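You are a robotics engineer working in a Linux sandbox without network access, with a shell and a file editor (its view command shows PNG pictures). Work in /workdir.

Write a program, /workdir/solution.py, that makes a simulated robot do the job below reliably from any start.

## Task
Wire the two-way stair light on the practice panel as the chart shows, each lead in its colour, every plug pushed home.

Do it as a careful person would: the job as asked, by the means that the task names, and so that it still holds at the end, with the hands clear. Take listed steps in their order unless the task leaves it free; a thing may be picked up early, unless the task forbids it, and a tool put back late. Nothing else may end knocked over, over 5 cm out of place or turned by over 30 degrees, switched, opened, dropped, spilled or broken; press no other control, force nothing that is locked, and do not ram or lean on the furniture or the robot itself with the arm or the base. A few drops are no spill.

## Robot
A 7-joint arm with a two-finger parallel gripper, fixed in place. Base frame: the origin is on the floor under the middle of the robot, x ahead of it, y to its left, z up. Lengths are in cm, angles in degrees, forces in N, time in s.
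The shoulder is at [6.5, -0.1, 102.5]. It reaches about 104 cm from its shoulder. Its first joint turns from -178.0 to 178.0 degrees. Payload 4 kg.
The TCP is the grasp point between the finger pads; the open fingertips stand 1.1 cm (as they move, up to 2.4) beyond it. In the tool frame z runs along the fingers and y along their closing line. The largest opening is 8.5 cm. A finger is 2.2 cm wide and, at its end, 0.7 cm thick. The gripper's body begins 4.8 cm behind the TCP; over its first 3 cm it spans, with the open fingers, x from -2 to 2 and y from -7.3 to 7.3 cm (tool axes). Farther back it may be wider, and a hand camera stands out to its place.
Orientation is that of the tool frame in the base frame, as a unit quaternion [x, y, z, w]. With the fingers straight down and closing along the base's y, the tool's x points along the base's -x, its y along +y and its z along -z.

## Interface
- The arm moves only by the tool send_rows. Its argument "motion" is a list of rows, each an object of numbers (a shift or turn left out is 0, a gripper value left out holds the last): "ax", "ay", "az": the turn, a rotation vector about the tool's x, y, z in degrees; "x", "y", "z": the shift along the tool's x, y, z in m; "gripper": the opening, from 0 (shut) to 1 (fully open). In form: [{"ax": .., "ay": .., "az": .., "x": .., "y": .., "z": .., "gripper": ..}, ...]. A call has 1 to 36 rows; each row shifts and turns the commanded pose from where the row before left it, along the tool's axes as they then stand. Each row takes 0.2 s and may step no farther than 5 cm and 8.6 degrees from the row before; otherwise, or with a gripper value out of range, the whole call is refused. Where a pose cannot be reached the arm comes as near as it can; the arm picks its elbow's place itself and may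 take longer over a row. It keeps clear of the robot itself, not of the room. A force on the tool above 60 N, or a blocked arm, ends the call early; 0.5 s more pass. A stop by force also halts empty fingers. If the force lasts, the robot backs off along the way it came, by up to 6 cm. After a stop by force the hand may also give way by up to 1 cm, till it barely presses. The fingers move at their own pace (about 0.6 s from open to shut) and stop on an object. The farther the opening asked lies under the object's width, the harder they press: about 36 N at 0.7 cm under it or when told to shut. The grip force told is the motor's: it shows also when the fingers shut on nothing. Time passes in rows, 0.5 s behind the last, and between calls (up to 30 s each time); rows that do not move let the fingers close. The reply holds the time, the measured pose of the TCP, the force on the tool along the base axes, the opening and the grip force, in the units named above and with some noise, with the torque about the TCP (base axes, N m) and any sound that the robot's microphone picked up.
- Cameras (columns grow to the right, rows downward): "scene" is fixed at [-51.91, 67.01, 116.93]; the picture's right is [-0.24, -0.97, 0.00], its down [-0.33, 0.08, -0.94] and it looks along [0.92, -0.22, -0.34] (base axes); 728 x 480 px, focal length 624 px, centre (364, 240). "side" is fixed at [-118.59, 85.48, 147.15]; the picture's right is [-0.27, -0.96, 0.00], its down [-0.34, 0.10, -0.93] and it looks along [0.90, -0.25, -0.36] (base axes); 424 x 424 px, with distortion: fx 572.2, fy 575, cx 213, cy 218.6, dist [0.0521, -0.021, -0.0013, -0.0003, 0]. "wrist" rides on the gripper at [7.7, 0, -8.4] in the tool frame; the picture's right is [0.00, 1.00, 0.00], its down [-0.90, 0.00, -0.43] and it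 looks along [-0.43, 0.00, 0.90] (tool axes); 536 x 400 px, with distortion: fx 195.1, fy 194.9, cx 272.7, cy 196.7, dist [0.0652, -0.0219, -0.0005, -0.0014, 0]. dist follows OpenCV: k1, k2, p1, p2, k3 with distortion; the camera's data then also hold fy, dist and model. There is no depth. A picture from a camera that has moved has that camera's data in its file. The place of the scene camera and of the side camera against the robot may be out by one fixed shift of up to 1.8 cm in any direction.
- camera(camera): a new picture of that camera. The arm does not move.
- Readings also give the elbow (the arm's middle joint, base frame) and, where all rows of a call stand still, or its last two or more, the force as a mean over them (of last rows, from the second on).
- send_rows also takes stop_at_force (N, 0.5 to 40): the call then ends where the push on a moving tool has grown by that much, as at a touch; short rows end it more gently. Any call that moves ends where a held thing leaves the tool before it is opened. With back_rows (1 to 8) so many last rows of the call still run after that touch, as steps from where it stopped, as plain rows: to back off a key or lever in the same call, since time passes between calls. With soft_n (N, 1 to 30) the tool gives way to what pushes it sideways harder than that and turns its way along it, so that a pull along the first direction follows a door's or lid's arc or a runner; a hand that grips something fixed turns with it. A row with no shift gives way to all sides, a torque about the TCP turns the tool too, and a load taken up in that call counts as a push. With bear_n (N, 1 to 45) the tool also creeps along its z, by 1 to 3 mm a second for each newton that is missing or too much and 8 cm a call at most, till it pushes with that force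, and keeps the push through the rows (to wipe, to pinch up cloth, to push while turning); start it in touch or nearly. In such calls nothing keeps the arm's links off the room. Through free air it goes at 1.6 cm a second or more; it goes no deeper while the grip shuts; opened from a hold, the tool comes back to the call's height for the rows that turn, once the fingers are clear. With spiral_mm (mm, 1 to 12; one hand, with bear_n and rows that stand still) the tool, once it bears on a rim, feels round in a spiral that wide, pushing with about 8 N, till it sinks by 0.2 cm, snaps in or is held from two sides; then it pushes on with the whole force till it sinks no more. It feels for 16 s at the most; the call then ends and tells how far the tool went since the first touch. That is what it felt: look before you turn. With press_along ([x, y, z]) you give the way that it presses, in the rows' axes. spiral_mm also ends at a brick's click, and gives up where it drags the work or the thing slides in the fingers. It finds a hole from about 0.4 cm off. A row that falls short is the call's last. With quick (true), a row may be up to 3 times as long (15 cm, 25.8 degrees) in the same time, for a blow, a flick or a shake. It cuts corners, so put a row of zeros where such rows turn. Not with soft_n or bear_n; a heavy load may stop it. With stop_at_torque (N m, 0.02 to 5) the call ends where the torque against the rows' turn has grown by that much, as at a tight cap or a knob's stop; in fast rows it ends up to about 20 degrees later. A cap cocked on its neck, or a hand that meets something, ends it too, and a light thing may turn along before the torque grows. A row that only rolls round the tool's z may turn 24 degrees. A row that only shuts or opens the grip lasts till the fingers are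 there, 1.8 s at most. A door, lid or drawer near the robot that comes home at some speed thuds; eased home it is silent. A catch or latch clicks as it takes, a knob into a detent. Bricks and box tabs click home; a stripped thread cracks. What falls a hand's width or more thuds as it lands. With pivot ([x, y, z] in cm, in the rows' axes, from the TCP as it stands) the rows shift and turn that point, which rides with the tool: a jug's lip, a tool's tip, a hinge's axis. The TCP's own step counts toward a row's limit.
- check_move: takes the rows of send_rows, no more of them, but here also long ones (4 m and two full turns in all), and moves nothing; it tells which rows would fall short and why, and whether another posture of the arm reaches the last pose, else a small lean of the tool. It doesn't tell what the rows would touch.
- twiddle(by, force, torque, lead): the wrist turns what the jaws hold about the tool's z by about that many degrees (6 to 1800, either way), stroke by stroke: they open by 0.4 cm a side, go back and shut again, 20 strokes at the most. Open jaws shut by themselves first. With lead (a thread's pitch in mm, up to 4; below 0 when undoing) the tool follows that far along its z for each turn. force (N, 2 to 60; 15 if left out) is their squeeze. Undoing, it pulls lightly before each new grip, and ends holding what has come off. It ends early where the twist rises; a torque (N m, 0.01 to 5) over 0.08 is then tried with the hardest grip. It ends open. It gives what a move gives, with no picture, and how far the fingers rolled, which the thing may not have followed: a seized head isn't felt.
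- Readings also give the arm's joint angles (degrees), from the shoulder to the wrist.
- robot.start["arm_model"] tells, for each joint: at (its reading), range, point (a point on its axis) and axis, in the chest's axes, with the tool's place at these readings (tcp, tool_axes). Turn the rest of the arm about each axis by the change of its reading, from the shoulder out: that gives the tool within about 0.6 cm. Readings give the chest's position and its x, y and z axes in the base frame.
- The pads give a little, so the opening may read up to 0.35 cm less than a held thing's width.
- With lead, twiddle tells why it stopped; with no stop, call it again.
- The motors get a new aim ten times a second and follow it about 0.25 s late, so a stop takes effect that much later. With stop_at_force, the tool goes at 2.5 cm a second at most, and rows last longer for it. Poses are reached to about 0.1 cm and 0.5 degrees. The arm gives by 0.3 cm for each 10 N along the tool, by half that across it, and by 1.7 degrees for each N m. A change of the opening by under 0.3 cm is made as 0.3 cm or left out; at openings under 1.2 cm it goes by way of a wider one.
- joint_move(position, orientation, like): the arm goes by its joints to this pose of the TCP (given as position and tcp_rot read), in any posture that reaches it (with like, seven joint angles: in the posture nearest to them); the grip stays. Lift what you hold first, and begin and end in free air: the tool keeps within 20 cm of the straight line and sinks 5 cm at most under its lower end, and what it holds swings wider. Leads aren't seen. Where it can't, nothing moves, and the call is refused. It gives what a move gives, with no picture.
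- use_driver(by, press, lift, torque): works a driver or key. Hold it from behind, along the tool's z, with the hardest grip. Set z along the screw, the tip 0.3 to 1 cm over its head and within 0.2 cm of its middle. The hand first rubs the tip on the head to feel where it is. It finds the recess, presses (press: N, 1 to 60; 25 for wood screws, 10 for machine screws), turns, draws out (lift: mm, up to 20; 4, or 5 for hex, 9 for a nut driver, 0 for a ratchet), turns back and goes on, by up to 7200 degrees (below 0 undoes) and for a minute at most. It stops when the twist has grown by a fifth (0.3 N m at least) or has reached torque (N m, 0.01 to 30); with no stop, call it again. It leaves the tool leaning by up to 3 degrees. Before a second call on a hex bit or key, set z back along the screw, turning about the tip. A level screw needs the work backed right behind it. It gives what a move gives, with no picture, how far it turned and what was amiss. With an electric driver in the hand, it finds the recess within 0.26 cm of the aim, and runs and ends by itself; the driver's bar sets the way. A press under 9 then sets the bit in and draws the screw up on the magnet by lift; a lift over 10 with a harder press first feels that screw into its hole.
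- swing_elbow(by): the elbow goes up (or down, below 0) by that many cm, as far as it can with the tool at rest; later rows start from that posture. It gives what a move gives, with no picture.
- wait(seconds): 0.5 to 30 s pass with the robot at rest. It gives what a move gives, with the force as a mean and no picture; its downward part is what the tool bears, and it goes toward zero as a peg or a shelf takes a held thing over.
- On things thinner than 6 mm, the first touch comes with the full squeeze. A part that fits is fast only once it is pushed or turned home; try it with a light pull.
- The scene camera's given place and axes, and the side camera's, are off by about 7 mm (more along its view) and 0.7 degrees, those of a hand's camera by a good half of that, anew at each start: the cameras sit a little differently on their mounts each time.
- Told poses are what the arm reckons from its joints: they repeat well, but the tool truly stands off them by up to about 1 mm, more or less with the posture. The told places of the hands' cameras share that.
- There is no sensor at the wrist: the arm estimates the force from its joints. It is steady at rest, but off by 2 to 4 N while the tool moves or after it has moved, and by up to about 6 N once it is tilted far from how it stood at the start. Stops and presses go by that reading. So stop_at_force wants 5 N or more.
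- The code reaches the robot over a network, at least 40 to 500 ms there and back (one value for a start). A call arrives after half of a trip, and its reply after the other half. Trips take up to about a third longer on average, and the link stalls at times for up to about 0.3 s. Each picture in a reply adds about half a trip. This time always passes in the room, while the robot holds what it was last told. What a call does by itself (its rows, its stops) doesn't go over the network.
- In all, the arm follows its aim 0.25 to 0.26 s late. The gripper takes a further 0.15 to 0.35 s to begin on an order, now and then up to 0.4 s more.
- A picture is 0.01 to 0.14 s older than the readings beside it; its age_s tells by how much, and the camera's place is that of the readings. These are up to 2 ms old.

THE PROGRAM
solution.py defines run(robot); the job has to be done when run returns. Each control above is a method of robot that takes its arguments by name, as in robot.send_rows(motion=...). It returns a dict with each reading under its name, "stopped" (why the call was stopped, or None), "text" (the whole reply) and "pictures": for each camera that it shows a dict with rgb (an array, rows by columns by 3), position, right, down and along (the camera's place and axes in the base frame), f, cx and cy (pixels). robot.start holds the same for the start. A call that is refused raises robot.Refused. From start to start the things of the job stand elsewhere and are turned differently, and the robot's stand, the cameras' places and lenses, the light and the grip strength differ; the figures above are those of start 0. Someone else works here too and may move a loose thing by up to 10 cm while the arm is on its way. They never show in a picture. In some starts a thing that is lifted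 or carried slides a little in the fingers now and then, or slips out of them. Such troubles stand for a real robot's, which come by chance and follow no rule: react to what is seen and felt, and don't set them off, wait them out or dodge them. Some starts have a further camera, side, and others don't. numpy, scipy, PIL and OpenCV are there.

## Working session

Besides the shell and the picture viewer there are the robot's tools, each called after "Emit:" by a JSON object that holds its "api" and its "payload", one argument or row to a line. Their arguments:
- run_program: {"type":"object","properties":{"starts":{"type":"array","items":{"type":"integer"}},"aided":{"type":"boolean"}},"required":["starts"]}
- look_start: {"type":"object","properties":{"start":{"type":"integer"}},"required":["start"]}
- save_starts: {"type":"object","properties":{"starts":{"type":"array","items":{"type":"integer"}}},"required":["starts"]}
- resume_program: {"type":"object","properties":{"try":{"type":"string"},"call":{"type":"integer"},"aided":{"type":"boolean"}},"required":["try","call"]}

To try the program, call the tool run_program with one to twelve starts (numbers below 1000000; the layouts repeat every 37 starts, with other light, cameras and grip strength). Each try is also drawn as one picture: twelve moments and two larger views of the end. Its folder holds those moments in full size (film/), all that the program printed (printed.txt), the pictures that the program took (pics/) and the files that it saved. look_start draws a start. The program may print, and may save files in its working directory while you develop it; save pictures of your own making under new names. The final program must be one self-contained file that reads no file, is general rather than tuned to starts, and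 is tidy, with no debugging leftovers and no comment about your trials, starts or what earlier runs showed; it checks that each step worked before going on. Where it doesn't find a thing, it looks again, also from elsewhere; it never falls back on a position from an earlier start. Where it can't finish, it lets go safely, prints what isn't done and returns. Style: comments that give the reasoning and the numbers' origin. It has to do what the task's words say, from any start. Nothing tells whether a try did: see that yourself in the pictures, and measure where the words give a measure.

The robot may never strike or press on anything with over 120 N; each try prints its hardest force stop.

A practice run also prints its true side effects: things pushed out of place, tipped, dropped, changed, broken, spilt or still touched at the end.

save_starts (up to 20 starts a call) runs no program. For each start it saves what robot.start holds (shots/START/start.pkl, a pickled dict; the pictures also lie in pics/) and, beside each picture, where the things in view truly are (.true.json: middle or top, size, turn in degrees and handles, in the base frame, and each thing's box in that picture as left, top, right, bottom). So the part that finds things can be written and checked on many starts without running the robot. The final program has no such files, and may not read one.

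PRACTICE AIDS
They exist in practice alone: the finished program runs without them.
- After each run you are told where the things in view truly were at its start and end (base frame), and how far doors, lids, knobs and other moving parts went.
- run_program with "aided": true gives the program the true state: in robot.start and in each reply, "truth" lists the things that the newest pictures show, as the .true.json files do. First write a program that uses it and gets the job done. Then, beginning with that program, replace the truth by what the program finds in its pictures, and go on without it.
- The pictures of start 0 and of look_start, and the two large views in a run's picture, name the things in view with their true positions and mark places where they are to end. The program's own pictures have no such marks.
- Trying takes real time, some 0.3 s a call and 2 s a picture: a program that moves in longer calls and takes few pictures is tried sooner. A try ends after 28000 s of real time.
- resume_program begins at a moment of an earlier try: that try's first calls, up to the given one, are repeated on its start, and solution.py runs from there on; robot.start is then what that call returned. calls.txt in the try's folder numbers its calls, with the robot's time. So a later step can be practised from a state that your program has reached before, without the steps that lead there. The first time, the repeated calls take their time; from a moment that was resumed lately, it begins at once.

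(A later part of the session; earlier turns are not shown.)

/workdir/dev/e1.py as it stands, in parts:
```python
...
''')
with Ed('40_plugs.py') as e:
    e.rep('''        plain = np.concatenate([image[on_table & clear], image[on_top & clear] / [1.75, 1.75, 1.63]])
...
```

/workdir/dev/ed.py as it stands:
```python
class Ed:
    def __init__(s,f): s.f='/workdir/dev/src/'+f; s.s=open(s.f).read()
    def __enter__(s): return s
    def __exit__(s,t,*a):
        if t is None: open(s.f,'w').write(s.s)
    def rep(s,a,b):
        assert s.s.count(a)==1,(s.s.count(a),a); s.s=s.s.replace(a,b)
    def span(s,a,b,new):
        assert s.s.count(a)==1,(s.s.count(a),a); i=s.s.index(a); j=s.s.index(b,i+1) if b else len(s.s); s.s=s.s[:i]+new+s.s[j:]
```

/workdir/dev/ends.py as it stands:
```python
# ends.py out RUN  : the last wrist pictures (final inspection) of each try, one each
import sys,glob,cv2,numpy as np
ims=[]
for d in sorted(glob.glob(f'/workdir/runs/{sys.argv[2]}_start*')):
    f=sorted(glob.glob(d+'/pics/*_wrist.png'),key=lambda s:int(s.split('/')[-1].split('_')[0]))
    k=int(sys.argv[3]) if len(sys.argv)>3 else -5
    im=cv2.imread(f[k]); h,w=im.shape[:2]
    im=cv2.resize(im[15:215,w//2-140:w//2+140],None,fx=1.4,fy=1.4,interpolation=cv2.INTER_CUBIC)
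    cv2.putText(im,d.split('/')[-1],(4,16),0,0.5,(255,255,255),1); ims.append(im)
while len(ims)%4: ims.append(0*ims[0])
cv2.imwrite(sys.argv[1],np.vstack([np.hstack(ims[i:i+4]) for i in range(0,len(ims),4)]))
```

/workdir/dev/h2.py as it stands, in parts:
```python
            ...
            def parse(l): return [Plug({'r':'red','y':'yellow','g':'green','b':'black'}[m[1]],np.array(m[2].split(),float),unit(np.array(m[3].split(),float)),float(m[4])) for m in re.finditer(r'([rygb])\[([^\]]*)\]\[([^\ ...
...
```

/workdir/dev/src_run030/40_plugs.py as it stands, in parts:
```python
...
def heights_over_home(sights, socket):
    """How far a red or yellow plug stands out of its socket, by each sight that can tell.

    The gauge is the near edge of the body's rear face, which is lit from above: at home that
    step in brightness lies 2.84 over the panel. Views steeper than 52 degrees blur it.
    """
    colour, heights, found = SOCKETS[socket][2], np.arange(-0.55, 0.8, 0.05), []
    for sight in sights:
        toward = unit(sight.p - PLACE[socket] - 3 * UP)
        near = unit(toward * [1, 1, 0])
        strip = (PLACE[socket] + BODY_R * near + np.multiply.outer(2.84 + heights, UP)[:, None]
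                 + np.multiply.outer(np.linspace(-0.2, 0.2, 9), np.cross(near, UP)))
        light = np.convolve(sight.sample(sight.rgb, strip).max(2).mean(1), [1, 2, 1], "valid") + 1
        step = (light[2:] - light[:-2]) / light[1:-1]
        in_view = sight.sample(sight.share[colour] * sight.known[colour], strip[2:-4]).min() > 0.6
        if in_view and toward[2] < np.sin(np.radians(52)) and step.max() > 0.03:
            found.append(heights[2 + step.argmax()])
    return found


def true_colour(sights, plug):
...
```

View /workdir/v/a.png

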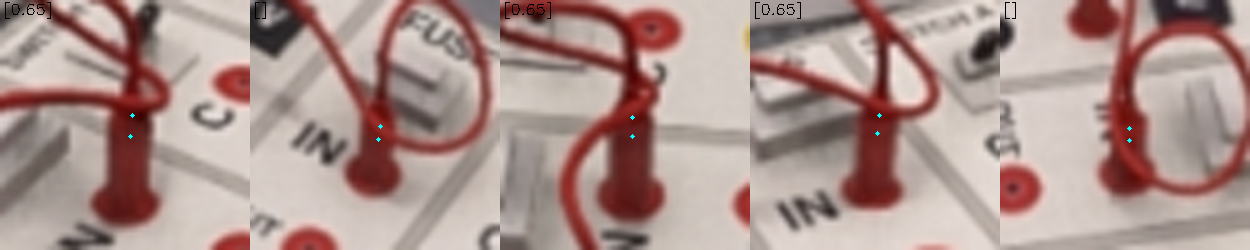

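```bash
cd /workdir/dev; cat > ed6.py <<'E'
from ed import Ed
with Ed('40_plugs.py') as e:
    e.rep('''            found.append(heights[2 + step.argmax()])
    return found
''','''            found.append(heights[2 + step.argmax()])
    # A plug stands 0.45 out at the most, on the catch; a higher step is a cord that lies on it.
    return [height for height in found if height < 0.57]
''')
E
python ed6.py; cd ..; sh final.sh; awk 'length>100{print FILENAME": "FNR}' solution.py; python - <<'E'
import ast,re,collections
s=open('/workdir/solution.py').read(); t=ast.parse(s)
words=collections.Counter(re.findall(r'[A-Za-z_]\w*',s))
defs=[n.name for n in ast.walk(t) if isinstance(n,(ast.FunctionDef,ast.ClassDef))]
names=[n.id for n in ast.walk(t) if isinstance(n,ast.Name) and isinstance(n.ctx,ast.Store)]
attrs=[n.attr for n in ast.walk(t) if isinstance(n,ast.Attribute) and isinstance(n.ctx,ast.Store)]
print('once:',[w for w in set(defs+names+attrs) if words[w]==1])
for f in ast.walk(t):
    if isinstance(f,ast.FunctionDef):
        st={n.id for n in ast.walk(f) if isinstance(n,ast.Name) and isinstance(n.ctx,ast.Store)}|{a.arg for a in f.args.args}
        ld={n.id for n in ast.walk(f) if isinstance(n,ast.Name) and isinstance(n.ctx,ast.Load)}
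        u=st-ld-{'_','self'}
        if u: print(f.name,u)
E
grep -n -i "trial\|start [0-9]\|earlier\|debug\|open(\|pickle\|truth\|traceback" solution.py; sed -n 1,295p dev/src/40_plugs.py
```

```text
2041 solution.py
once: ['run']
find_chart {'score'}
# ---------------------------------------------------------------- plugs and cords
Plug = namedtuple("Plug", "colour p axis quality")     # axis points toward the pin


class Sight(View):
    """A placed picture of the hand camera, sorted into the leads' four colours.

    For each colour, `share` is how much of a pixel it covers, `known` is 0 where the picture
    cannot tell (own fingers, a like-coloured background, a lead of another colour in the way)
    and `inside` is the signed distance, in pixels, from the colour's outline.
    """

    def analyse(self, chart):
        height, width = self.rgb.shape[:2]
        columns, rows = np.meshgrid(np.arange(width, dtype=float), np.arange(height, dtype=float))
        rays = self.rays(np.c_[columns.ravel(), rows.ravel()]).reshape(height, width, 3)
        self.pixel_rays = rays.astype(np.float32)
        # The fingertips begin at row 216, and the linkages fall away to both sides.
        clear = rows < 212 + 0.6 * np.maximum(abs(columns - self.centre[0]) - 50, 0)

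        slabs = (PANEL[:, None, None] - self.p) / np.where(rays == 0, 1e-9, rays)
        enter, leave = slabs.min(0).max(-1), slabs.max(0).min(-1)
        on_panel = (enter < leave) & (enter > 0)
        to_table = (TABLE - self.p[2]) / np.minimum(rays[..., 2], -1e-3)
        self.range = np.where(on_panel, enter, to_table).astype(np.float32)
        hit = self.p + rays * self.range[..., None]
        on_top = on_panel & (hit[..., 2] > -0.02)
        eye, slopes = (self.p - chart.p) @ chart.R, rays @ chart.R
        sheet = eye - slopes * eye[2] / np.minimum(slopes[..., 2:], -1e-3)
        on_chart = ~on_panel & (abs(sheet[..., 0]) < CHART_SIZE[0] / 2) & (sheet[..., 1] > 0)
        clear &= ~on_chart
        self.reach = self.range * clear
        on_table = ~on_panel & (abs(hit[..., 0]) < 48) & (abs(hit[..., 1] + 3) < 16)

        # Exposure and cast change, so colours count against the table's grey; the panel's
        # white is 1.75 times that.
        image = cv2.GaussianBlur(self.rgb.astype(np.float32), (0, 0), 0.6)
        plain = np.r_[image[on_table & clear], image[on_top & clear] / [1.75, 1.75, 1.63]]
        image /= np.median(plain if len(plain) > 500 else image[clear], 0).astype(np.float32)
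        r, g, b = image.transpose(2, 0, 1)
        # Against that grey, (r - g, g - b) is (0.89, 0.03) for red, (0.26, 0.94) for yellow and
        # (-0.5, 0.4) for green. Each mix below is 1 for its colour and 0 for the other two.
        u, v = r - g, g - b - 0.1 * on_top.astype(np.float32)
        strength = {"red": (u - 0.28 * abs(v)) / 0.88,
                    "yellow": np.minimum(v / 0.94, (v + 0.8 * u) / 1.15),
                    "green": np.minimum(0.28 * v - u, 3 * v + 0.2) / 0.61}
        self.share = {}
        for colour, value in strength.items():
            # Weighing the colour against the background's grey that is left makes shade drop out.
            value = np.maximum(value - 0.1, 0)
            grey = np.maximum(image.min(2) - 0.4 * value - 0.03, 0.02) / np.where(on_top, 1.6, 1.0)
            share = value / (value + grey)
            self.share[colour] = np.clip((share - 0.15) / 0.65, 0, 1, dtype=np.float32)
        coloured = np.maximum.reduce(list(self.share.values()))
        # Brass is a faint yellow, (0.15, 0.25); so are the blurred fringes of yellow and green.
        fringe = np.maximum(strength["yellow"], strength["green"] + 0.2)
        fringe = cv2.dilate(fringe, np.ones((5, 5)))
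        self.brass = (np.clip(np.minimum(v / 0.15 - 0.2, u / 0.05 + 0.3), 0, 1)
                      * np.clip((0.75 - fringe) / 0.25, 0, 1))
        # Black plastic is 0.35 of the grey, shadows are 0.55 or more. The closing fills the
        # glint on a plug's upper face.
        around = cv2.morphologyEx(image.min(2), cv2.MORPH_CLOSE, np.ones((25, 25)))
        limit = 0.75 * np.clip(around, 0.8, np.where(on_top, 1.6, 1.0)).astype(np.float32)
        black = np.clip((limit - image.max(2)) / (limit - 0.4), 0, 1)
        self.share["black"] = cv2.morphologyEx(
            black * np.clip(1 - 3 * coloured, 0, 1), cv2.MORPH_CLOSE,
            cv2.getStructuringElement(cv2.MORPH_ELLIPSE, (5, 5)))

        gaps = np.linalg.norm(hit[on_top][:, None, :2] - GRID[:, :2], axis=-1)
        discs = {}
        for colour in COLOURS:
            discs[colour] = np.zeros_like(on_top)
            discs[colour][on_top] = gaps[:, GRID_COLOURS == colour].min(1, initial=9) < DISC + 0.25
        # Dark by themselves: the panel's sides, its row of fittings, and the floor.
        dark = (on_panel & (~on_top | (hit[..., 1] > 5.8))) | (around < 0.6)
        discs["black"] |= cv2.dilate(dark.astype(np.uint8), np.ones((5, 5))) > 0
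        leads = {c: cv2.dilate(np.uint8((self.share[c] > 0.5) & ~discs[c]), np.ones((3, 3)))
                 for c in COLOURS}
        self.known, self.inside = {}, {}
        for colour, share in self.share.items():
            hidden = np.any([leads[c] for c in COLOURS if c != colour], 0) & (share < 0.5)
            known = clear & ~discs[colour] & ~hidden
            mask = ((share > 0.33) | ~known).astype(np.uint8)    # blur makes cords faint
            inward = cv2.distanceTransform(mask, cv2.DIST_L2, 3)
            outward = cv2.distanceTransform(1 - (mask & known), cv2.DIST_L2, 3)
            self.known[colour] = known.astype(np.float32)
            self.inside[colour] = np.where(mask & known, inward - 0.8, 0.2 - outward)
        return self

    def shows(self, points):
        """Whether points lie in the picture, in front of the fingers, the panel and the table."""
        return np.linalg.norm(points - self.p, axis=-1) < self.sample(self.reach, points) + 0.5

    def depth_in(self, colour, points):
        """How deep (cm) points lie in the colour's outline, and whether the picture can tell."""
        distance = np.linalg.norm(points - self.p, axis=-1)
        inside, known, reach = np.moveaxis(self.sample(
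            np.dstack([self.inside[colour], self.known[colour], self.range]), points), -1, 0)
        return inside * distance / self.focal[0], (known > 0.5) & (distance < reach + 0.5)


def depths(sights, colour, points):
    return map(np.array, zip(*(sight.depth_in(colour, points) for sight in sights)))


def carve(sights, colour, low, high):
    """Cells of 0.4 cm that show in this colour from all sides, and how thick the thing is there."""
    cells = np.mgrid[tuple(slice(a, b, 1.6) for a, b in zip(low, high))].reshape(3, -1).T
    halves = np.array(list(itertools.product((-0.25, 0.25), repeat=3)))
    for size in (1.6, 0.8, 0.4):
        if size < 1.6:
            cells = (cells[:, None] + 2 * size * halves).reshape(-1, 3)
        cells = cells[(box_distance(cells, *PANEL) > 0.2 - size / 2) & (cells[:, 2] > TABLE)]
        if not len(cells):
            return cells, np.zeros(0), np.zeros(0, int)
        depth, known = depths(sights, colour, cells)
        agree = np.sum(known & (depth > 0.1 - 0.8 * size), 0)
        # One of many views may be blocked by something unforeseen, such as the lamp.
        keep = (agree >= 2) & (known.sum(0) - agree <= agree // 3)
        cells, depth, known, agree = cells[keep], depth[:, keep], known[:, keep], agree[keep]
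    thickness = np.sum(known * np.clip(depth, -0.1, 0.6), 0) / (known.sum(0) + 0.3)
    return cells, thickness, np.where(known.sum(0) == agree, agree, 0)


def lumps(cells, thickness, views, colour):
    """Carved cells, merged into lumps of 0.8 cm: x, y, z, weight and the colour's number."""
    # Two views alone leave ghosts where their rays cross; those count for less.
    weight = np.where(thickness > 0.3, 0.06, 0.03) * np.interp(views, [0, 2, 3], [0.2, 0.25, 1])
    lump = np.unique(np.floor(cells / 0.8), axis=0, return_inverse=True)[1].ravel()
    total = np.bincount(lump, weight)
    middles = np.array([np.bincount(lump, weight * c) for c in cells.T]).T / total[:, None]
    return np.c_[middles, total, np.full(len(total), COLOURS.index(colour))][total > 0.02]


def ways_along(cord, start, ends):
    """The lengths of the ways through a cord's cells from one point to others; 99 for none."""
    nodes = cKDTree(np.concatenate([[start], ends, np.unique(np.round(cord / 0.6), axis=0) * 0.6]))
    graph = nodes.sparse_distance_matrix(nodes, 4.0, output_type="coo_matrix")
    graph.data += 4 * np.maximum(graph.data - 1.1, 0)         # gaps in the cord cost extra
    return np.minimum(dijkstra(graph, indices=0)[1:1 + len(ends)], 99)


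class Outline:
    """The pixels round one place in all sights, to lay a plug's outline over."""

    # From, to and radius of body, sleeve, the cord's first straight stretch, and pin, as they
    # look through the lens: blur rounds the body's front and fills the step behind it.
    PARTS = ((-2.0, 1.1, BODY_R), (-3.0, -2.0, 0.45), (-4.0, -3.0, 0.25), (1.1, TIP, 0.2))

    def __init__(self, sights, colour, place):
        self.sights, self.colour, parts = sights, colour, []
        # A yellow cord, blurred, looks like brass, so yellow plugs go by their shape alone.
        self.pin = 0.0 if colour == "yellow" else 0.7
        for index, sight in enumerate(sights):
            distance = np.linalg.norm(place - sight.p)
            size = distance / sight.focal[0]
            near = sight.pixel_rays @ np.float32(unit(place - sight.p)) > np.cos(5 / distance)
            near &= (sight.known[colour] > 0) & (sight.range > distance - 2.5)
            # Only pixels on or beside the plug can steer the fit; the rest are thinned out.
            close = (sight.inside[colour] * size > -0.5) | (sight.brass > 0.2)
            sparse = np.zeros_like(near)
            sparse[::2, ::2] = True
            near &= close | sparse
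            n = near.sum()
            parts.append((sight.pixel_rays[near], np.tile(sight.p, (n, 1)),
                          np.c_[sight.share[colour][near], sight.brass[near]], np.full(n, size),
                          np.where(close[near], size, 2 * size), np.full(n, index)))
        self.rays, self.eyes, self.shown, self.size, self.side, self.sight = map(
            np.concatenate, zip(*parts))
        self.eyes -= self.rays * np.sum((self.eyes - place) * self.rays, 1, keepdims=True)
        self.moments = np.cross(self.eyes, self.rays)

    def beyond(self, p, axis):
        """How far each pixel's ray passes outside the plastic and outside the pin."""
        sine = self.rays @ axis
        cosine = np.sqrt(np.maximum(1 - sine * sine, 1e-6))
        across = abs(self.moments @ axis - self.rays @ np.cross(axis, p)) / cosine
        offset = self.eyes - p
        along = (offset @ axis - sine * np.einsum("ij,ij->i", offset, self.rays)) / cosine
        flat, gaps = np.maximum(abs(sine), 0.15), []
        for rear, front, radius in self.PARTS:
            # A cylinder shows as a band with half an ellipse at each end.
            past = abs(along - (rear + front) / 2 * cosine) - (front - rear) / 2 * cosine
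            x = np.maximum(past, 0) / flat
            rim = np.sqrt(x * x + across * across) + 1e-9
            end = (rim - radius) * rim / np.sqrt((x / flat) ** 2 + across * across + 1e-12)
            gaps.append(np.where(past > 0, end, np.maximum(across - radius, past - radius * flat)))
        return np.min(gaps[:3], 0), gaps[3]

    def cover(self, p, axis):
        plastic, pin = (0.5 - 0.5 * np.tanh(gap / self.size) for gap in self.beyond(p, axis))
        return np.c_[plastic, self.pin * pin * (1 - plastic)]

    def gain(self, p, axis):
        """The area that the plug explains, less the area it wrongly claims."""
        cover = self.cover(p, axis)
        return self.side ** 2 @ (cover * (2 * self.shown - cover)) @ [1, 3]

    def merit(self, p, axis):
        """The gain, weighted by signs of which end is which.

        The cord goes on behind a plug but not beyond its pin, and the pin seldom points up.
        """
        stations = p + np.multiply.outer([[-6.0, -5.2], [3.4, 4.2]], axis)
        depth, known = depths(self.sights, self.colour, stations)
        behind, beyond = np.mean(known * np.clip(1 + depth / 0.6, 0, 1), (0, 2))
        return self.gain(p, axis) * (1 + 0.1 * (behind - beyond) - 0.2 * max(axis[2], 0))

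    def fit(self, p, axis, rounds=14, height=None):
        sideways = np.linalg.svd(axis[None])[2][1:]

        def plug(x):
            return p + x[:3], unit(axis + x[3:] @ sideways / 2)

        def misses(x):
            at, toward = plug(x - 1)
            flat = [] if height is None else [20 * (at[2] - height), 40 * toward[2]]
            return np.r_[((self.cover(at, toward) - self.shown) * self.side[:, None]).ravel(),
                         5 * sunk(at, toward), 0.03 * (x - 1), flat]

        # The solver sizes its first steps by the start values, so those are ones, not zeros.
        best = least_squares(misses, np.ones(5), diff_step=0.01, max_nfev=rounds, xtol=2e-3)
        return plug(best.x - 1)

    def settle(self, p, axis):
        """Fit closely; a plug that may as well lie flat on the table or the panel does so."""
        free = self.fit(p, axis)
        height = LYING + (TABLE if free[0][2] < -1 else 0)
        if abs(free[0][2] - height) < 0.6 and abs(free[1][2]) < 0.3:
            flat = self.fit(*free, height=height)
            if self.gain(*flat) > 0.94 * self.gain(*free):
                return flat
        return free

    def judge(self, p, axis, others=()):
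        """A plug fills its outline in at least two views, has a pin, and is bare round about.

        Pixels that other plugs explain do not count: rays to two real plugs also cross in the air.
        """
        cover, area = self.cover(p, axis), self.side ** 2
        for other in others:
            if np.linalg.norm(other.p - p) < 15:
                area = area * (np.minimum(*self.beyond(other.p, other.axis)) > 0.15)
        if np.sum(np.bincount(self.sight, area * cover[:, 0] * self.shown[:, 0], 1) > 1.3) < 2:
            return Plug(self.colour, p, axis, 0.0)
        filled, pin = (area @ (cover * self.shown) + [0, 0.05]) / (area @ cover ** 2 + [0, 0.1])
        margin = area * (abs(self.beyond(p, axis)[0] - 0.5) < 0.2)
        spill = margin @ self.shown[:, 0] / (margin.sum() + 1e-9)
        return Plug(self.colour, p, axis, min(filled, 1) - spill + 0.4 * min(pin, 0.6) - 0.24)


def sunk(p, axis):
    """How deep a plug's tip, body and sleeve would lie in the table or the panel."""
    points = p[..., None, :] + axis[..., None, :] * np.array([TIP, FRONT, REAR, SLEEVE])[:, None]
    radius = np.array([0.1, 0.6, 0.6, 0.3]) * np.linalg.norm(axis[..., None, :2], axis=-1)
    depth = np.maximum(radius - solid_distance(points), 0)
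    # A pin may stand in a socket.
    over = np.linalg.norm(points[..., 0, None, :2] - GRID[:, :2], axis=-1).min(-1) < 0.6
    depth[..., 0] *= ~over
    return depth


def sphere(n):
    """n directions, evenly spread (the sunflower pattern)."""
    z = np.linspace(-1, 1, n)
    around = np.arange(n) * np.pi * (3 - np.sqrt(5))
    return np.c_[np.sqrt(1 - z * z)[:, None] * np.c_[np.cos(around), np.sin(around)], z]


def plug_at(sights, colour, place):
    """The pixels round a thick spot, and the plug (middle, axis) that best explains them."""
    axes = sphere(400)
    steps = np.arange(-4.8, 4.9, 0.4)
    depth, known = depths(sights, colour, place + axes[:, None] * steps[:, None])
    scores, shifts = [], np.arange(-1.2, 1.7, 0.4)
    for shift in shifts:
        s = steps - shift
        # Thick along the body, thin along the cord, and nothing beyond the pin.
        want = np.interp(s, [REAR - 0.3, REAR + 0.6, FRONT - 0.6, FRONT], [0.25, 0.6, 0.6, 0.0])
        fits = np.where(s < FRONT, np.minimum(depth - want, 0), 0.4 * np.minimum(-depth, 0))
        fits = np.where(known, np.maximum(fits, -0.6), -0.1) * (abs(s + 0.3) < 3.6)
        scores.append(fits.sum((0, 2)) - 3 * np.maximum(
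            sunk(place + shift * axes, axes).max(1) - 0.3, 0) * len(sights))
    scores = np.array(scores)
    outline, guesses = Outline(sights, colour, place), []
    for _ in range(3):
        i, j = np.unravel_index(scores.argmax(), scores.shape)
        guesses.append(outline.fit(place + shifts[i] * axes[j], axes[j], 7))
        scores[:, axes @ axes[j] > 0.75] = -1e9
    p, axis = max(guesses, key=lambda guess: outline.gain(*guess))
    # End for end, the outline fits nearly as well 1.3 further along.
    both_ways = outline.settle(p, axis), outline.settle(p - 1.3 * axis, -axis)
    return outline, max(both_ways, key=lambda guess: outline.merit(*guess))
```

```bash
cd /workdir; ls runs | sed -E 's/.*_start//' | sort -n | uniq | awk '$1>=232' | tr '\n' ' '; python -c "import solution"; md5sum solution.py; cp solution.py dev/final_run031.py; rm -rf dev/src_run031; cp -r dev/src dev/src_run031
```

```text
bf9cfc6cb602cbf80e4a51659306a01a  solution.py
```

Emit:
{"api": "run_program", "payload": {
  "starts": [232,233,234,235,236,237,238,239,240,241,242,243]
}}

```text
start 232: the program ran to its end; ended at 1731 s after 919 calls; force stops 0; side effects: none; picture: runs/031_start232/film.png
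truly, at the start (base frame, cm): red patch lead middle [28.9, 76.5, 74.3]; red patch plug middle [24.3, 68.9, 74.6], turned -18.0 degrees; red patch plug middle [28.1, 67.7, 74.6], turned -18.0 degrees; red patch lead middle [25.1, 68.6, 75.1]; red patch plug middle [17.2, 65.0, 74.6], turned -53.0 degrees; red patch plug middle [19.6, 61.8, 74.6], turned -53.0 degrees; red patch lead middle [83.2, 21.2, 74.3]; red patch plug middle [74.4, 21.7, 74.6], turned -81.0 degrees; red patch plug middle [75.0, 17.8, 74.6], turned -81.0 degrees; yellow patch lead middle [32.4, 49.1, 74.3]; yellow patch plug middle [33.8, 41.1, 74.6], turned 19.0 degrees; yellow patch plug middle [37.6, 42.4, 74.6], turned 19.0 degrees; yellow patch lead middle [44.8, 26.7, 74.3]; yellow patch plug middle [42.9, 34.8, 74.6], turned -153.0 degrees; yellow patch plug middle [39.3, 33.0, 74.6], turned -153.0 degrees; black patch lead middle [38.6, 66.3, 74.3]
truly, at the end (base frame, cm): red patch lead middle [51.1, 49.7, 86.4]; red patch plug middle [54.6, 46.8, 79.2], turned -50.0 degrees; red patch plug middle [46.4, 49.1, 79.2], turned -15.0 degrees; red patch lead middle [47.8, 56.3, 87.1]; red patch plug middle [44.1, 57.3, 79.2], turned -47.0 degrees; red patch plug middle [49.4, 52.0, 79.2], turned -49.0 degrees; red patch lead middle [63.8, 41.1, 86.9]; red patch plug middle [59.8, 41.6, 79.2], turned -39.0 degrees; red patch plug middle [65.1, 36.3, 79.2], turned -15.0 degrees; yellow patch lead middle [54.5, 43.4, 86.5]; yellow patch plug middle [51.6, 43.8, 79.2], turned -35.0 degrees; yellow patch plug middle [56.9, 38.6, 79.2], turned -49.0 degrees; yellow patch lead middle [53.7, 40.0, 85.9]; yellow patch plug middle [48.7, 40.9, 79.2], turned -84.0 degrees; yellow patch plug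 middle [53.9, 35.6, 79.2], turned -23.0 degrees; black patch lead middle [48.6, 44.9, 83.3]
All 14 plugs are home.

start 233: the program ran to its end; ended at 2161 s after 984 calls; force stops 0; side effects: none; picture: runs/031_start233/film.png
truly, at the start (base frame, cm): red patch lead middle [22.5, 74.9, 74.3]; red patch plug middle [17.1, 67.9, 74.6], turned -24.0 degrees; red patch plug middle [20.8, 66.3, 74.6], turned -24.0 degrees; red patch lead middle [10.6, 69.8, 74.3]; red patch plug middle [1.8, 69.0, 74.6], turned -72.0 degrees; red patch plug middle [3.1, 65.2, 74.6], turned -72.0 degrees; red patch lead middle [73.8, 18.5, 74.3]; red patch plug middle [65.1, 19.4, 74.6], turned -82.0 degrees; red patch plug middle [65.6, 15.4, 74.6], turned -82.0 degrees; yellow patch lead middle [17.7, 44.9, 74.3]; yellow patch plug middle [19.9, 37.1, 74.6], turned 29.0 degrees; yellow patch plug middle [23.4, 39.1, 74.6], turned 28.0 degrees; yellow patch lead middle [39.0, 22.6, 74.3]; yellow patch plug middle [36.5, 30.6, 74.6], turned -148.0 degrees; yellow patch plug middle [33.1, 28.5, 74.6], turned -148.0 degrees; black patch lead middle [18.5, 58.4, 74.3]
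truly, at the end (base frame, cm): red patch lead middle [41.0, 46.0, 87.1]; red patch plug middle [35.8, 45.5, 79.2], turned -75.0 degrees; red patch plug middle [44.0, 43.3, 79.2], turned -34.0 degrees; red patch lead middle [39.0, 53.8, 85.0]; red patch plug middle [33.5, 53.7, 79.2], turned -59.0 degrees; red patch plug middle [38.8, 48.5, 79.2], turned -64.0 degrees; red patch lead middle [52.7, 37.1, 87.2]; red patch plug middle [49.2, 38.0, 79.2], turned -39.0 degrees; red patch plug middle [54.5, 32.8, 79.2], turned -17.0 degrees; yellow patch lead middle [44.2, 38.3, 86.5]; yellow patch plug middle [46.2, 35.1, 79.2], turned 5.0 degrees; yellow patch plug middle [41.0, 40.3, 79.2], turned 5.0 degrees; yellow patch lead middle [42.1, 37.0, 86.1]; yellow patch plug middle [38.1, 37.4, 79.2], turned -106.0 degrees; yellow patch plug middle [43.3, 32.1, 79.2], turned -5.0 degrees; black patch lead middle [37.7, 40.7, 82.8]
switch A 2 to switch B 2: something lay under the fingers
switch A 2 to switch B 2: something lay under the fingers
All 14 plugs are home.

start 234: the program ran to its end; ended at 1869 s after 991 calls; force stops 0; side effects: none; picture: runs/031_start234/film.png
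truly, at the start (base frame, cm): red patch lead middle [26.9, 71.3, 74.3]; red patch plug middle [18.5, 68.5, 74.6], turned -58.0 degrees; red patch plug middle [20.6, 65.1, 74.6], turned -58.0 degrees; red patch lead middle [12.8, 64.6, 74.3]; red patch plug middle [4.2, 62.9, 74.6], turned -66.0 degrees; red patch plug middle [5.8, 59.3, 74.6], turned -66.0 degrees; red patch lead middle [79.7, 25.6, 74.3]; red patch plug middle [72.8, 20.2, 74.6], turned -39.0 degrees; red patch plug middle [75.9, 17.7, 74.6], turned -39.0 degrees; yellow patch lead middle [23.9, 44.3, 74.3]; yellow patch plug middle [28.3, 37.3, 74.6], turned 47.0 degrees; yellow patch plug middle [31.1, 40.2, 74.6], turned 47.0 degrees; yellow patch lead middle [44.7, 17.7, 74.3]; yellow patch plug middle [43.5, 25.9, 74.6], turned -157.0 degrees; yellow patch plug middle [39.8, 24.4, 74.6], turned -157.0 degrees; black patch lead middle [24.2, 62.8, 74.3]
truly, at the end (base frame, cm): red patch lead middle [41.4, 55.9, 86.4]; red patch plug middle [42.3, 52.0, 79.2], turned -53.0 degrees; red patch plug middle [37.1, 57.3, 79.2], turned -51.0 degrees; red patch lead middle [44.6, 49.8, 87.0]; red patch plug middle [39.3, 49.1, 79.2], turned -65.0 degrees; red patch plug middle [47.5, 46.8, 79.2], turned -31.0 degrees; red patch lead middle [56.5, 40.4, 86.6]; red patch plug middle [58.0, 36.3, 79.2], turned -42.0 degrees; red patch plug middle [52.8, 41.6, 79.2], turned -45.0 degrees; yellow patch lead middle [45.0, 39.6, 86.2]; yellow patch plug middle [46.8, 35.6, 79.2], turned -58.0 degrees; yellow patch plug middle [41.6, 40.9, 79.2], turned 5.0 degrees; yellow patch lead middle [48.1, 41.9, 86.4]; yellow patch plug middle [49.8, 38.6, 79.2], turned -83.0 degrees; yellow patch plug middle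 [44.6, 43.8, 79.2], turned -66.0 degrees; black patch lead middle [41.0, 44.0, 82.7]
switch B C to lamp L: something lay under the fingers
All 14 plugs are home.

start 235: the program ran to its end; ended at 1786 s after 952 calls; force stops 0; side effects: none; picture: runs/031_start235/film.png
truly, at the start (base frame, cm): red patch lead middle [26.4, 67.4, 74.3]; red patch plug middle [17.6, 66.7, 74.6], turned -73.0 degrees; red patch plug middle [18.8, 62.9, 74.6], turned -73.0 degrees; red patch lead middle [12.4, 64.0, 74.3]; red patch plug middle [6.3, 57.8, 74.6], turned -34.0 degrees; red patch plug middle [9.6, 55.6, 74.6], turned -34.0 degrees; red patch lead middle [79.6, 20.4, 74.3]; red patch plug middle [70.8, 21.0, 74.6], turned -81.0 degrees; red patch plug middle [71.4, 17.1, 74.6], turned -81.0 degrees; yellow patch lead middle [19.8, 38.1, 74.3]; yellow patch plug middle [25.2, 31.9, 74.6], turned 55.0 degrees; yellow patch plug middle [27.5, 35.2, 74.6], turned 55.0 degrees; yellow patch lead middle [40.8, 24.8, 74.3]; yellow patch plug middle [34.9, 30.7, 74.6], turned -121.0 degrees; yellow patch plug middle [32.9, 27.3, 74.6], turned -121.0 degrees; black patch lead middle [20.8, 61.6, 74.7]
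truly, at the end (base frame, cm): red patch lead middle [40.7, 47.0, 85.4]; red patch plug middle [44.0, 43.3, 79.2], turned -26.0 degrees; red patch plug middle [35.8, 45.5, 79.2], turned -66.0 degrees; red patch lead middle [37.5, 53.2, 86.9]; red patch plug middle [33.5, 53.7, 79.2], turned -33.0 degrees; red patch plug middle [38.8, 48.5, 79.2], turned -56.0 degrees; red patch lead middle [52.7, 37.1, 87.3]; red patch plug middle [49.2, 38.0, 79.2], turned -25.0 degrees; red patch plug middle [54.5, 32.8, 79.2], turned -15.0 degrees; yellow patch lead middle [41.5, 36.3, 86.0]; yellow patch plug middle [43.3, 32.1, 79.2], turned -36.0 degrees; yellow patch plug middle [38.1, 37.3, 79.2], turned 5.0 degrees; yellow patch lead middle [44.5, 39.2, 86.7]; yellow patch plug middle [41.0, 40.3, 79.2], turned -35.0 degrees; yellow patch plug middle [46.3, 35.1, 79.2], turned -4.0 degrees; black patch lead middle [37.7, 40.5, 82.7]
All 14 plugs are home.

start 236: the program ran to its end; ended at 1531 s after 867 calls; force stops 0; side effects: none; picture: runs/031_start236/film.png
truly, at the start (base frame, cm): red patch lead middle [32.1, 61.5, 74.3]; red patch plug middle [23.4, 59.7, 74.6], turned -65.0 degrees; red patch plug middle [25.1, 56.0, 74.6], turned -65.0 degrees; red patch lead middle [19.8, 54.0, 74.3]; red patch plug middle [13.1, 50.4, 74.6], turned -67.0 degrees; red patch plug middle [14.6, 46.7, 74.6], turned -67.0 degrees; red patch lead middle [80.2, 13.6, 74.3]; red patch plug middle [71.6, 11.7, 74.6], turned -64.0 degrees; red patch plug middle [73.3, 8.1, 74.6], turned -64.0 degrees; yellow patch lead middle [28.1, 37.4, 74.3]; yellow patch plug middle [31.8, 29.9, 74.6], turned 40.0 degrees; yellow patch plug middle [34.8,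 32.5, 74.6], turned 40.0 degrees; yellow patch lead middle [47.4, 14.6, 74.3]; yellow patch plug middle [43.3, 21.8, 74.6], turned -137.0 degrees; yellow patch plug middle [40.4, 19.1, 74.6], turned -137.0 degrees; black patch lead middle [27.8, 48.7, 74.3]
truly, at the end (base frame, cm): red patch lead middle [45.0, 45.2, 87.0]; red patch plug middle [40.6, 46.7, 79.2], turned -85.0 degrees; red patch plug middle [45.8, 41.4, 79.2], turned -72.0 degrees; red patch lead middle [48.3, 40.2, 85.6]; red patch plug middle [42.9, 38.5, 79.2], turned -84.0 degrees; red patch plug middle [51.1, 36.2, 79.2], turned -77.0 degrees; red patch lead middle [60.3, 30.6, 86.8]; red patch plug middle [56.3, 31.0, 79.2], turned -45.0 degrees; red patch plug middle [61.5, 25.7, 79.2], turned -15.0 degrees; yellow patch lead middle [48.8, 28.3, 87.0]; yellow patch plug middle [45.1, 30.3, 79.2], turned -97.0 degrees; yellow patch plug middle [50.4, 25.0, 79.2], turned -29.0 degrees; yellow patch lead middle [51.9, 32.1, 86.7]; yellow patch plug middle [48.1, 33.2, 79.2], turned -23.0 degrees; yellow patch plug middle [53.3, 28.0, 79.2], turned -24.0 degrees; black patch lead middle [48.6, 33.8, 85.7]
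All 14 plugs are home.

start 237: the program ran to its end; ended at 1576 s after 921 calls; force stops 0; side effects: none; picture: runs/031_start237/film.png
truly, at the start (base frame, cm): red patch lead middle [23.4, 65.4, 74.3]; red patch plug middle [15.7, 61.0, 74.6], turned -47.0 degrees; red patch plug middle [18.4, 58.1, 74.6], turned -47.0 degrees; red patch lead middle [24.0, 79.2, 74.3]; red patch plug middle [15.2, 78.4, 74.6], turned -72.0 degrees; red patch plug middle [16.4, 74.6, 74.6], turned -72.0 degrees; red patch lead middle [78.6, 19.8, 74.3]; red patch plug middle [69.9, 17.9, 74.6], turned -65.0 degrees; red patch plug middle [71.7, 14.3, 74.6], turned -65.0 degrees; yellow patch lead middle [24.8, 38.0, 74.3]; yellow patch plug middle [28.0, 30.3, 74.6], turned 37.0 degrees; yellow patch plug middle [31.2, 32.7, 74.6], turned 37.0 degrees; yellow patch lead middle [51.7, 13.5, 74.3]; yellow patch plug middle [46.6, 20.0, 74.6], turned -128.0 degrees; yellow patch plug middle [44.1, 16.8, 74.6], turned -128.0 degrees; black patch lead middle [21.6, 54.1, 74.3]
truly, at the end (base frame, cm): red patch lead middle [41.8, 48.8, 86.9]; red patch plug middle [37.1, 50.2, 79.2], turned -88.0 degrees; red patch plug middle [42.3, 45.0, 79.2], turned -22.0 degrees; red patch lead middle [43.9, 42.2, 86.6]; red patch plug middle [47.5, 39.7, 79.2], turned -67.0 degrees; red patch plug middle [39.3, 42.0, 79.2], turned 5.0 degrees; red patch lead middle [56.2, 33.4, 87.4]; red patch plug middle [52.8, 34.5, 79.2], turned -38.0 degrees; red patch plug middle [58.0, 29.3, 79.2], turned -15.0 degrees; yellow patch lead middle [46.4, 33.1, 85.9]; yellow patch plug middle [41.6, 33.8, 79.2], turned -94.0 degrees; yellow patch plug middle [46.8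, 28.6, 79.2], turned 0.0 degrees; yellow patch lead middle [48.1, 35.7, 86.7]; yellow patch plug middle [44.6, 36.8, 79.2], turned 11.0 degrees; yellow patch plug middle [49.8, 31.5, 79.2], turned -25.0 degrees; black patch lead middle [41.0, 37.4, 83.4]
All 14 plugs are home.

start 238: the program ran to its end; ended at 1753 s after 932 calls; force stops 0; side effects: none; picture: runs/031_start238/film.png
truly, at the start (base frame, cm): red patch lead middle [27.8, 56.0, 74.4]; red patch plug middle [21.1, 50.2, 74.7], turned -38.0 degrees; red patch plug middle [24.3, 48.0, 74.6], turned -37.0 degrees; red patch lead middle [19.6, 54.1, 74.3]; red patch plug middle [10.9, 54.9, 74.6], turned -82.0 degrees; red patch plug middle [11.4, 50.9, 74.6], turned -80.0 degrees; red patch lead middle [74.0, 6.5, 74.6]; red patch plug middle [68.8, -0.6, 74.7], turned -26.0 degrees; red patch plug middle [71.7, -1.8, 74.7], turned -28.0 degrees; yellow patch lead middle [32.2, 28.0, 74.3]; yellow patch plug middle [36.5, 20.8, 74.6], turned 45.0 degrees; yellow patch plug middle [39.3, 23.6, 74.6], turned 45.0 degrees; yellow patch lead middle [59.7, 8.4, 74.3]; yellow patch plug middle [53.0, 13.3, 74.6], turned -112.0 degrees; yellow patch plug middle [51.5, 9.6, 74.6], turned -112.0 degrees; black patch lead middle [34.3, 47.9, 74.3]
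truly, at the end (base frame, cm): red patch lead middle [47.4, 42.1, 87.3]; red patch plug middle [44.1, 43.1, 79.2], turned -12.0 degrees; red patch plug middle [49.4, 37.9, 79.2], turned -13.0 degrees; red patch lead middle [51.1, 33.9, 87.5]; red patch plug middle [46.4, 34.9, 79.2], turned -85.0 degrees; red patch plug middle [54.6, 32.7, 79.2], turned -27.0 degrees; red patch lead middle [64.9, 27.0, 86.0]; red patch plug middle [59.8, 27.4, 79.2], turned -35.0 degrees; red patch plug middle [65.1, 22.2, 79.2], turned -42.0 degrees; yellow patch lead middle [51.8, 23.4, 86.6]; yellow patch plug middle [53.9, 21.5, 79.2], turned -25.0 degrees; yellow patch plug middle [48.7, 26.7, 79.2], turned 64.0 degrees; yellow patch lead middle [55.8, 29.1, 86.2]; yellow patch plug middle [51.6, 29.7, 79.2], turned -24.0 degrees; yellow patch plug middle [56.9, 24.5, 79.2], turned -34.0 degrees; black patch lead middle [53.3, 31.2, 86.6]
switch A 2 to switch B 2: the plug did not snap home
All 14 plugs are home.

start 239: the program ran to its end; ended at 1566 s after 839 calls; force stops 0; side effects: none; picture: runs/031_start239/film.png
truly, at the start (base frame, cm): red patch lead middle [38.9, 57.9, 74.3]; red patch plug middle [31.0, 53.9, 74.6], turned -50.0 degrees; red patch plug middle [33.6, 50.8, 74.6], turned -50.0 degrees; red patch lead middle [23.8, 64.2, 74.3]; red patch plug middle [15.1, 62.7, 74.6], turned -67.0 degrees; red patch plug middle [16.6, 59.0, 74.6], turned -67.0 degrees; red patch lead middle [84.4, 12.9, 74.3]; red patch plug middle [76.6, 8.8, 74.6], turned -49.0 degrees; red patch plug middle [79.2, 5.8, 74.6], turned -49.0 degrees; yellow patch lead middle [32.0, 42.6, 74.3]; yellow patch plug middle [32.8, 34.7, 74.6],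 turned 12.0 degrees; yellow patch plug middle [36.7, 35.5, 74.6], turned 12.0 degrees; yellow patch lead middle [50.1, 16.4, 74.3]; yellow patch plug middle [44.8, 22.9, 74.6], turned -127.0 degrees; yellow patch plug middle [42.4, 19.7, 74.6], turned -127.0 degrees; black patch lead middle [34.2, 54.0, 74.8]
truly, at the end (base frame, cm): red patch lead middle [48.7, 48.6, 87.1]; red patch plug middle [44.1, 50.2, 79.2], turned -96.0 degrees; red patch plug middle [49.4, 45.0, 79.2], turned -51.0 degrees; red patch lead middle [51.3, 43.5, 86.7]; red patch plug middle [46.4, 42.0, 79.2], turned -18.0 degrees; red patch plug middle [54.6, 39.7, 79.2], turned -44.0 degrees; red patch lead middle [63.6, 33.7, 87.1]; red patch plug middle [59.8, 34.5, 79.2], turned -15.0 degrees; red patch plug middle [65.1, 29.3, 79.2], turned -87.0 degrees; yellow patch lead middle [52.9, 32.8, 85.5]; yellow patch plug middle [53.9, 28.6, 79.2], turned -35.0 degrees; yellow patch plug middle [48.7, 33.8, 79.2], turned -18.0 degrees; yellow patch lead middle [55.5, 35.4, 86.7]; yellow patch plug middle [51.6, 36.8, 79.2], turned -16.0 degrees; yellow patch plug middle [56.9, 31.5, 79.2], turned -46.0 degrees; black patch lead middle [54.7, 39.4, 87.6]
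switch A 1 to switch B 1: the plug did not snap home
All 14 plugs are home.

start 240: the program ran to its end; ended at 1607 s after 921 calls; force stops 0; side effects: none; picture: runs/031_start240/film.png
truly, at the start (base frame, cm): red patch lead middle [30.5, 79.0, 74.3]; red patch plug middle [27.4, 70.8, 74.6], turned -8.0 degrees; red patch plug middle [31.4, 70.2, 74.6], turned -8.0 degrees; red patch lead middle [24.4, 82.1, 74.3]; red patch plug middle [18.3, 75.7, 74.6], turned -31.0 degrees; red patch plug middle [21.7, 73.7, 74.6], turned -31.0 degrees; red patch lead middle [79.4, 14.6, 74.3]; red patch plug middle [70.6, 15.1, 74.6], turned -80.0 degrees; red patch plug middle [71.2, 11.1, 74.6], turned -80.0 degrees; yellow patch lead middle [30.9, 39.8, 74.3]; yellow patch plug middle [35.7, 33.0, 74.6], turned 49.0 degrees; yellow patch plug middle [38.3, 36.0, 74.6], turned 49.0 degrees; yellow patch lead middle [53.9, 23.8, 74.3]; yellow patch plug middle [47.8, 29.4, 74.6], turned -119.0 degrees; yellow patch plug middle [45.8, 25.9, 74.6], turned -119.0 degrees; black patch lead middle [36.0, 63.7, 74.3]
truly, at the end (base frame, cm): red patch lead middle [49.0, 55.9, 86.8]; red patch plug middle [44.1, 57.3, 79.2], turned -85.0 degrees; red patch plug middle [49.4, 52.0, 79.2], turned -57.0 degrees; red patch lead middle [51.3, 50.2, 85.9]; red patch plug middle [54.6, 46.8, 79.2], turned -34.0 degrees; red patch plug middle [46.4, 49.1, 79.2], turned -55.0 degrees; red patch lead middle [64.0, 41.1, 86.8]; red patch plug middle [59.8, 41.6, 79.2], turned -68.0 degrees; red patch plug middle [65.1, 36.3, 79.2], turned -14.0 degrees; yellow patch lead middle [54.9, 42.2, 86.4]; yellow patch plug middle [56.9, 38.6, 79.2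], turned -20.0 degrees; yellow patch plug middle [51.6, 43.8, 79.2], turned -14.0 degrees; yellow patch lead middle [52.4, 39.3, 86.1]; yellow patch plug middle [53.9, 35.6, 79.2], turned -85.0 degrees; yellow patch plug middle [48.7, 40.9, 79.2], turned -53.0 degrees; black patch lead middle [48.1, 44.1, 82.8]
All 14 plugs are home.

start 241: the program ran to its end; ended at 1460 s after 814 calls; force stops 0; side effects: none; picture: runs/031_start241/film.png
truly, at the start (base frame, cm): red patch lead middle [37.1, 69.3, 74.3]; red patch plug middle [29.7, 64.5, 74.6], turned -44.0 degrees; red patch plug middle [32.6, 61.7, 74.6], turned -44.0 degrees; red patch lead middle [27.2, 62.7, 74.3]; red patch plug middle [23.1, 56.6, 74.6], turned -42.0 degrees; red patch plug middle [26.1, 53.9, 74.6], turned -42.0 degrees; red patch lead middle [87.7, 15.2, 74.3]; red patch plug middle [79.5, 12.2, 74.6], turned -57.0 degrees; red patch plug middle [81.6, 8.8, 74.6], turned -57.0 degrees; yellow patch lead middle [32.9, 37.1, 74.3]; yellow patch plug middle [37.5, 30.1, 74.6], turned 48.0 degrees; yellow patch plug middle [40.2, 33.1, 74.6], turned 48.0 degrees; yellow patch lead middle [56.4, 11.3, 74.3]; yellow patch plug middle [50.9, 17.4, 74.6], turned -126.0 degrees; yellow patch plug middle [48.6, 14.2, 74.6], turned -126.0 degrees; black patch lead middle [38.4, 54.2, 74.3]
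truly, at the end (base frame, cm): red patch lead middle [54.7, 39.0, 86.4]; red patch plug middle [58.1, 36.2, 79.2], turned -59.0 degrees; red patch plug middle [49.9, 38.5, 79.2], turned -16.0 degrees; red patch lead middle [52.4, 47.4, 85.0]; red patch plug middle [47.7, 46.7, 79.2], turned -84.0 degrees; red patch plug middle [52.9, 41.4, 79.2], turned -93.0 degrees; red patch lead middle [68.4, 30.3, 86.3]; red patch plug middle [63.4, 31.0, 79.2], turned -38.0 degrees; red patch plug middle [68.6, 25.7, 79.2], turned -46.0 degrees; yellow patch lead middle [56.7, 29.5, 85.0]; yellow patch plug middle [57.4, 25.0, 79.2], turned -35.0 degrees; yellow patch plug middle [52.2, 30.3, 79.2], turned -25.0 degrees; yellow patch lead middle [59.1, 31.7, 85.8]; yellow patch plug middle [60.4, 28.0, 79.2], turned -45.0 degrees; yellow patch plug middle [55.2, 33.2, 79.2], turned -48.0 degrees; black patch lead middle [52.5, 34.7, 83.1]
All 14 plugs are home.

start 242: the program ran to its end; ended at 1714 s after 980 calls; force stops 0; side effects: none; picture: runs/031_start242/film.png
truly, at the start (base frame, cm): red patch lead middle [41.9, 58.1, 74.3]; red patch plug middle [33.5, 55.5, 74.6], turned -60.0 degrees; red patch plug middle [35.5, 52.0, 74.6], turned -60.0 degrees; red patch lead middle [27.6, 59.2, 74.3]; red patch plug middle [21.0, 53.3, 74.6], turned -35.0 degrees; red patch plug middle [24.3, 51.0, 74.6], turned -35.0 degrees; red patch lead middle [90.7, 16.7, 74.3]; red patch plug middle [85.1, 9.8, 74.6], turned -26.0 degrees; red patch plug middle [88.7, 8.1, 74.6], turned -26.0 degrees; yellow patch lead middle [42.0, 36.6, 74.3]; yellow patch plug middle [45.0, 28.8, 74.6], turned 36.0 degrees; yellow patch plug middle [48.2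, 31.2, 74.6], turned 36.0 degrees; yellow patch lead middle [66.4, 9.0, 74.3]; yellow patch plug middle [63.6, 16.8, 74.6], turned -146.0 degrees; yellow patch plug middle [60.3, 14.6, 74.6], turned -146.0 degrees; black patch lead middle [46.2, 53.0, 74.3]
truly, at the end (base frame, cm): red patch lead middle [61.9, 39.5, 86.0]; red patch plug middle [65.2, 36.2, 79.2], turned -34.0 degrees; red patch plug middle [57.0, 38.5, 79.2], turned -47.0 degrees; red patch lead middle [58.5, 45.7, 87.2]; red patch plug middle [54.8, 46.7, 79.2], turned -8.0 degrees; red patch plug middle [60.0, 41.4, 79.2], turned -45.0 degrees; red patch lead middle [75.6, 30.3, 86.3]; red patch plug middle [70.4, 31.0, 79.2], turned -36.0 degrees; red patch plug middle [75.7, 25.7, 79.2], turned -29.0 degrees; yellow patch lead middle [64.3, 29.9, 85.5]; yellow patch plug middle [59.3, 30.3, 79.2], turned -35.0 degrees; yellow patch plug middle [64.5, 25.0, 79.2], turned -45.0 degrees; yellow patch lead middle [66.5, 32.3, 86.4]; yellow patch plug middle [62.2, 33.2, 79.2], turned -45.0 degrees; yellow patch plug middle [67.5, 28.0, 79.2], turned -53.0 degrees; black patch lead middle [60.0, 34.6, 83.9]
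All 14 plugs are home.

start 243: the program ran to its end; ended at 1696 s after 888 calls; force stops 0; side effects: none; picture: runs/031_start243/film.png
truly, at the start (base frame, cm): red patch lead middle [40.4, 68.9, 74.3]; red patch plug middle [31.6, 68.9, 74.6], turned -78.0 degrees; red patch plug middle [32.4, 65.0, 74.6], turned -78.0 degrees; red patch lead middle [33.7, 79.7, 74.3]; red patch plug middle [25.4, 76.6, 74.6], turned -57.0 degrees; red patch plug middle [27.6, 73.3, 74.6], turned -57.0 degrees; red patch lead middle [75.0, 18.0, 74.3]; red patch plug middle [70.7, 10.2, 74.6], turned -16.0 degrees; red patch plug middle [74.6, 9.2, 74.6], turned -16.0 degrees; yellow patch lead middle [26.7, 46.3, 74.3]; yellow patch plug middle [33.0, 41.0, 74.6], turned 64.0 degrees; yellow patch plug middle [34.8, 44.6, 74.6], turned 64.0 degrees; yellow patch lead middle [49.4, 23.4, 74.3]; yellow patch plug middle [44.5, 30.2, 74.6], turned -130.0 degrees; yellow patch plug middle [41.9, 27.1, 74.6], turned -130.0 degrees; black patch lead middle [31.5, 65.0, 74.5]
truly, at the end (base frame, cm): red patch lead middle [52.8, 47.1, 83.3]; red patch plug middle [49.9, 45.5, 79.2], turned -46.0 degrees; red patch plug middle [58.1, 43.3, 79.2], turned -14.0 degrees; red patch lead middle [51.5, 53.1, 87.0]; red patch plug middle [47.7, 53.7, 79.2], turned -9.0 degrees; red patch plug middle [52.9, 48.5, 79.2], turned -44.0 degrees; red patch lead middle [68.2, 36.0, 83.0]; red patch plug middle [63.4, 38.0, 79.2], turned -50.0 degrees; red patch plug middle [68.6, 32.8, 79.2], turned -5.0 degrees; yellow patch lead middle [57.4, 37.2, 84.5]; yellow patch plug middle [52.2, 37.3, 79.2], turned -36.0 degrees; yellow patch plug middle [57.4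, 32.1, 79.2], turned -42.0 degrees; yellow patch lead middle [59.2, 39.6, 85.8]; yellow patch plug middle [60.4, 35.1, 79.2], turned -40.0 degrees; yellow patch plug middle [55.2, 40.3, 79.2], turned -49.0 degrees; black patch lead middle [53.4, 41.9, 84.9]
switch B C to lamp L: something is caught under the plug
All 14 plugs are home.
```

```bash
cd /workdir; md5sum solution.py dev/final_run031.py; python dev/ends.py v/a.png 031; ls runs/031_start243 runs/031_start243/film; ls runs/031_start243/pics | tail -4; grep -l -i "thud" runs/031_start*/calls.txt runs/031_start*/printed.txt
```

```text
bf9cfc6cb602cbf80e4a51659306a01a  solution.py
bf9cfc6cb602cbf80e4a51659306a01a  dev/final_run031.py
runs/031_start243:
calls.txt
film
film.png
pics
printed.txt
solution.py

runs/031_start243/film:
00_0s.png
01_56s.png
02_94s.png
03_175s.png
04_255s.png
05_399s.png
06_562s.png
07_827s.png
08_984s.png
09_1213s.png
10_1419s.png
11_1696s.png
943_wrist.json
943_wrist.png
947_wrist.json
947_wrist.png
```

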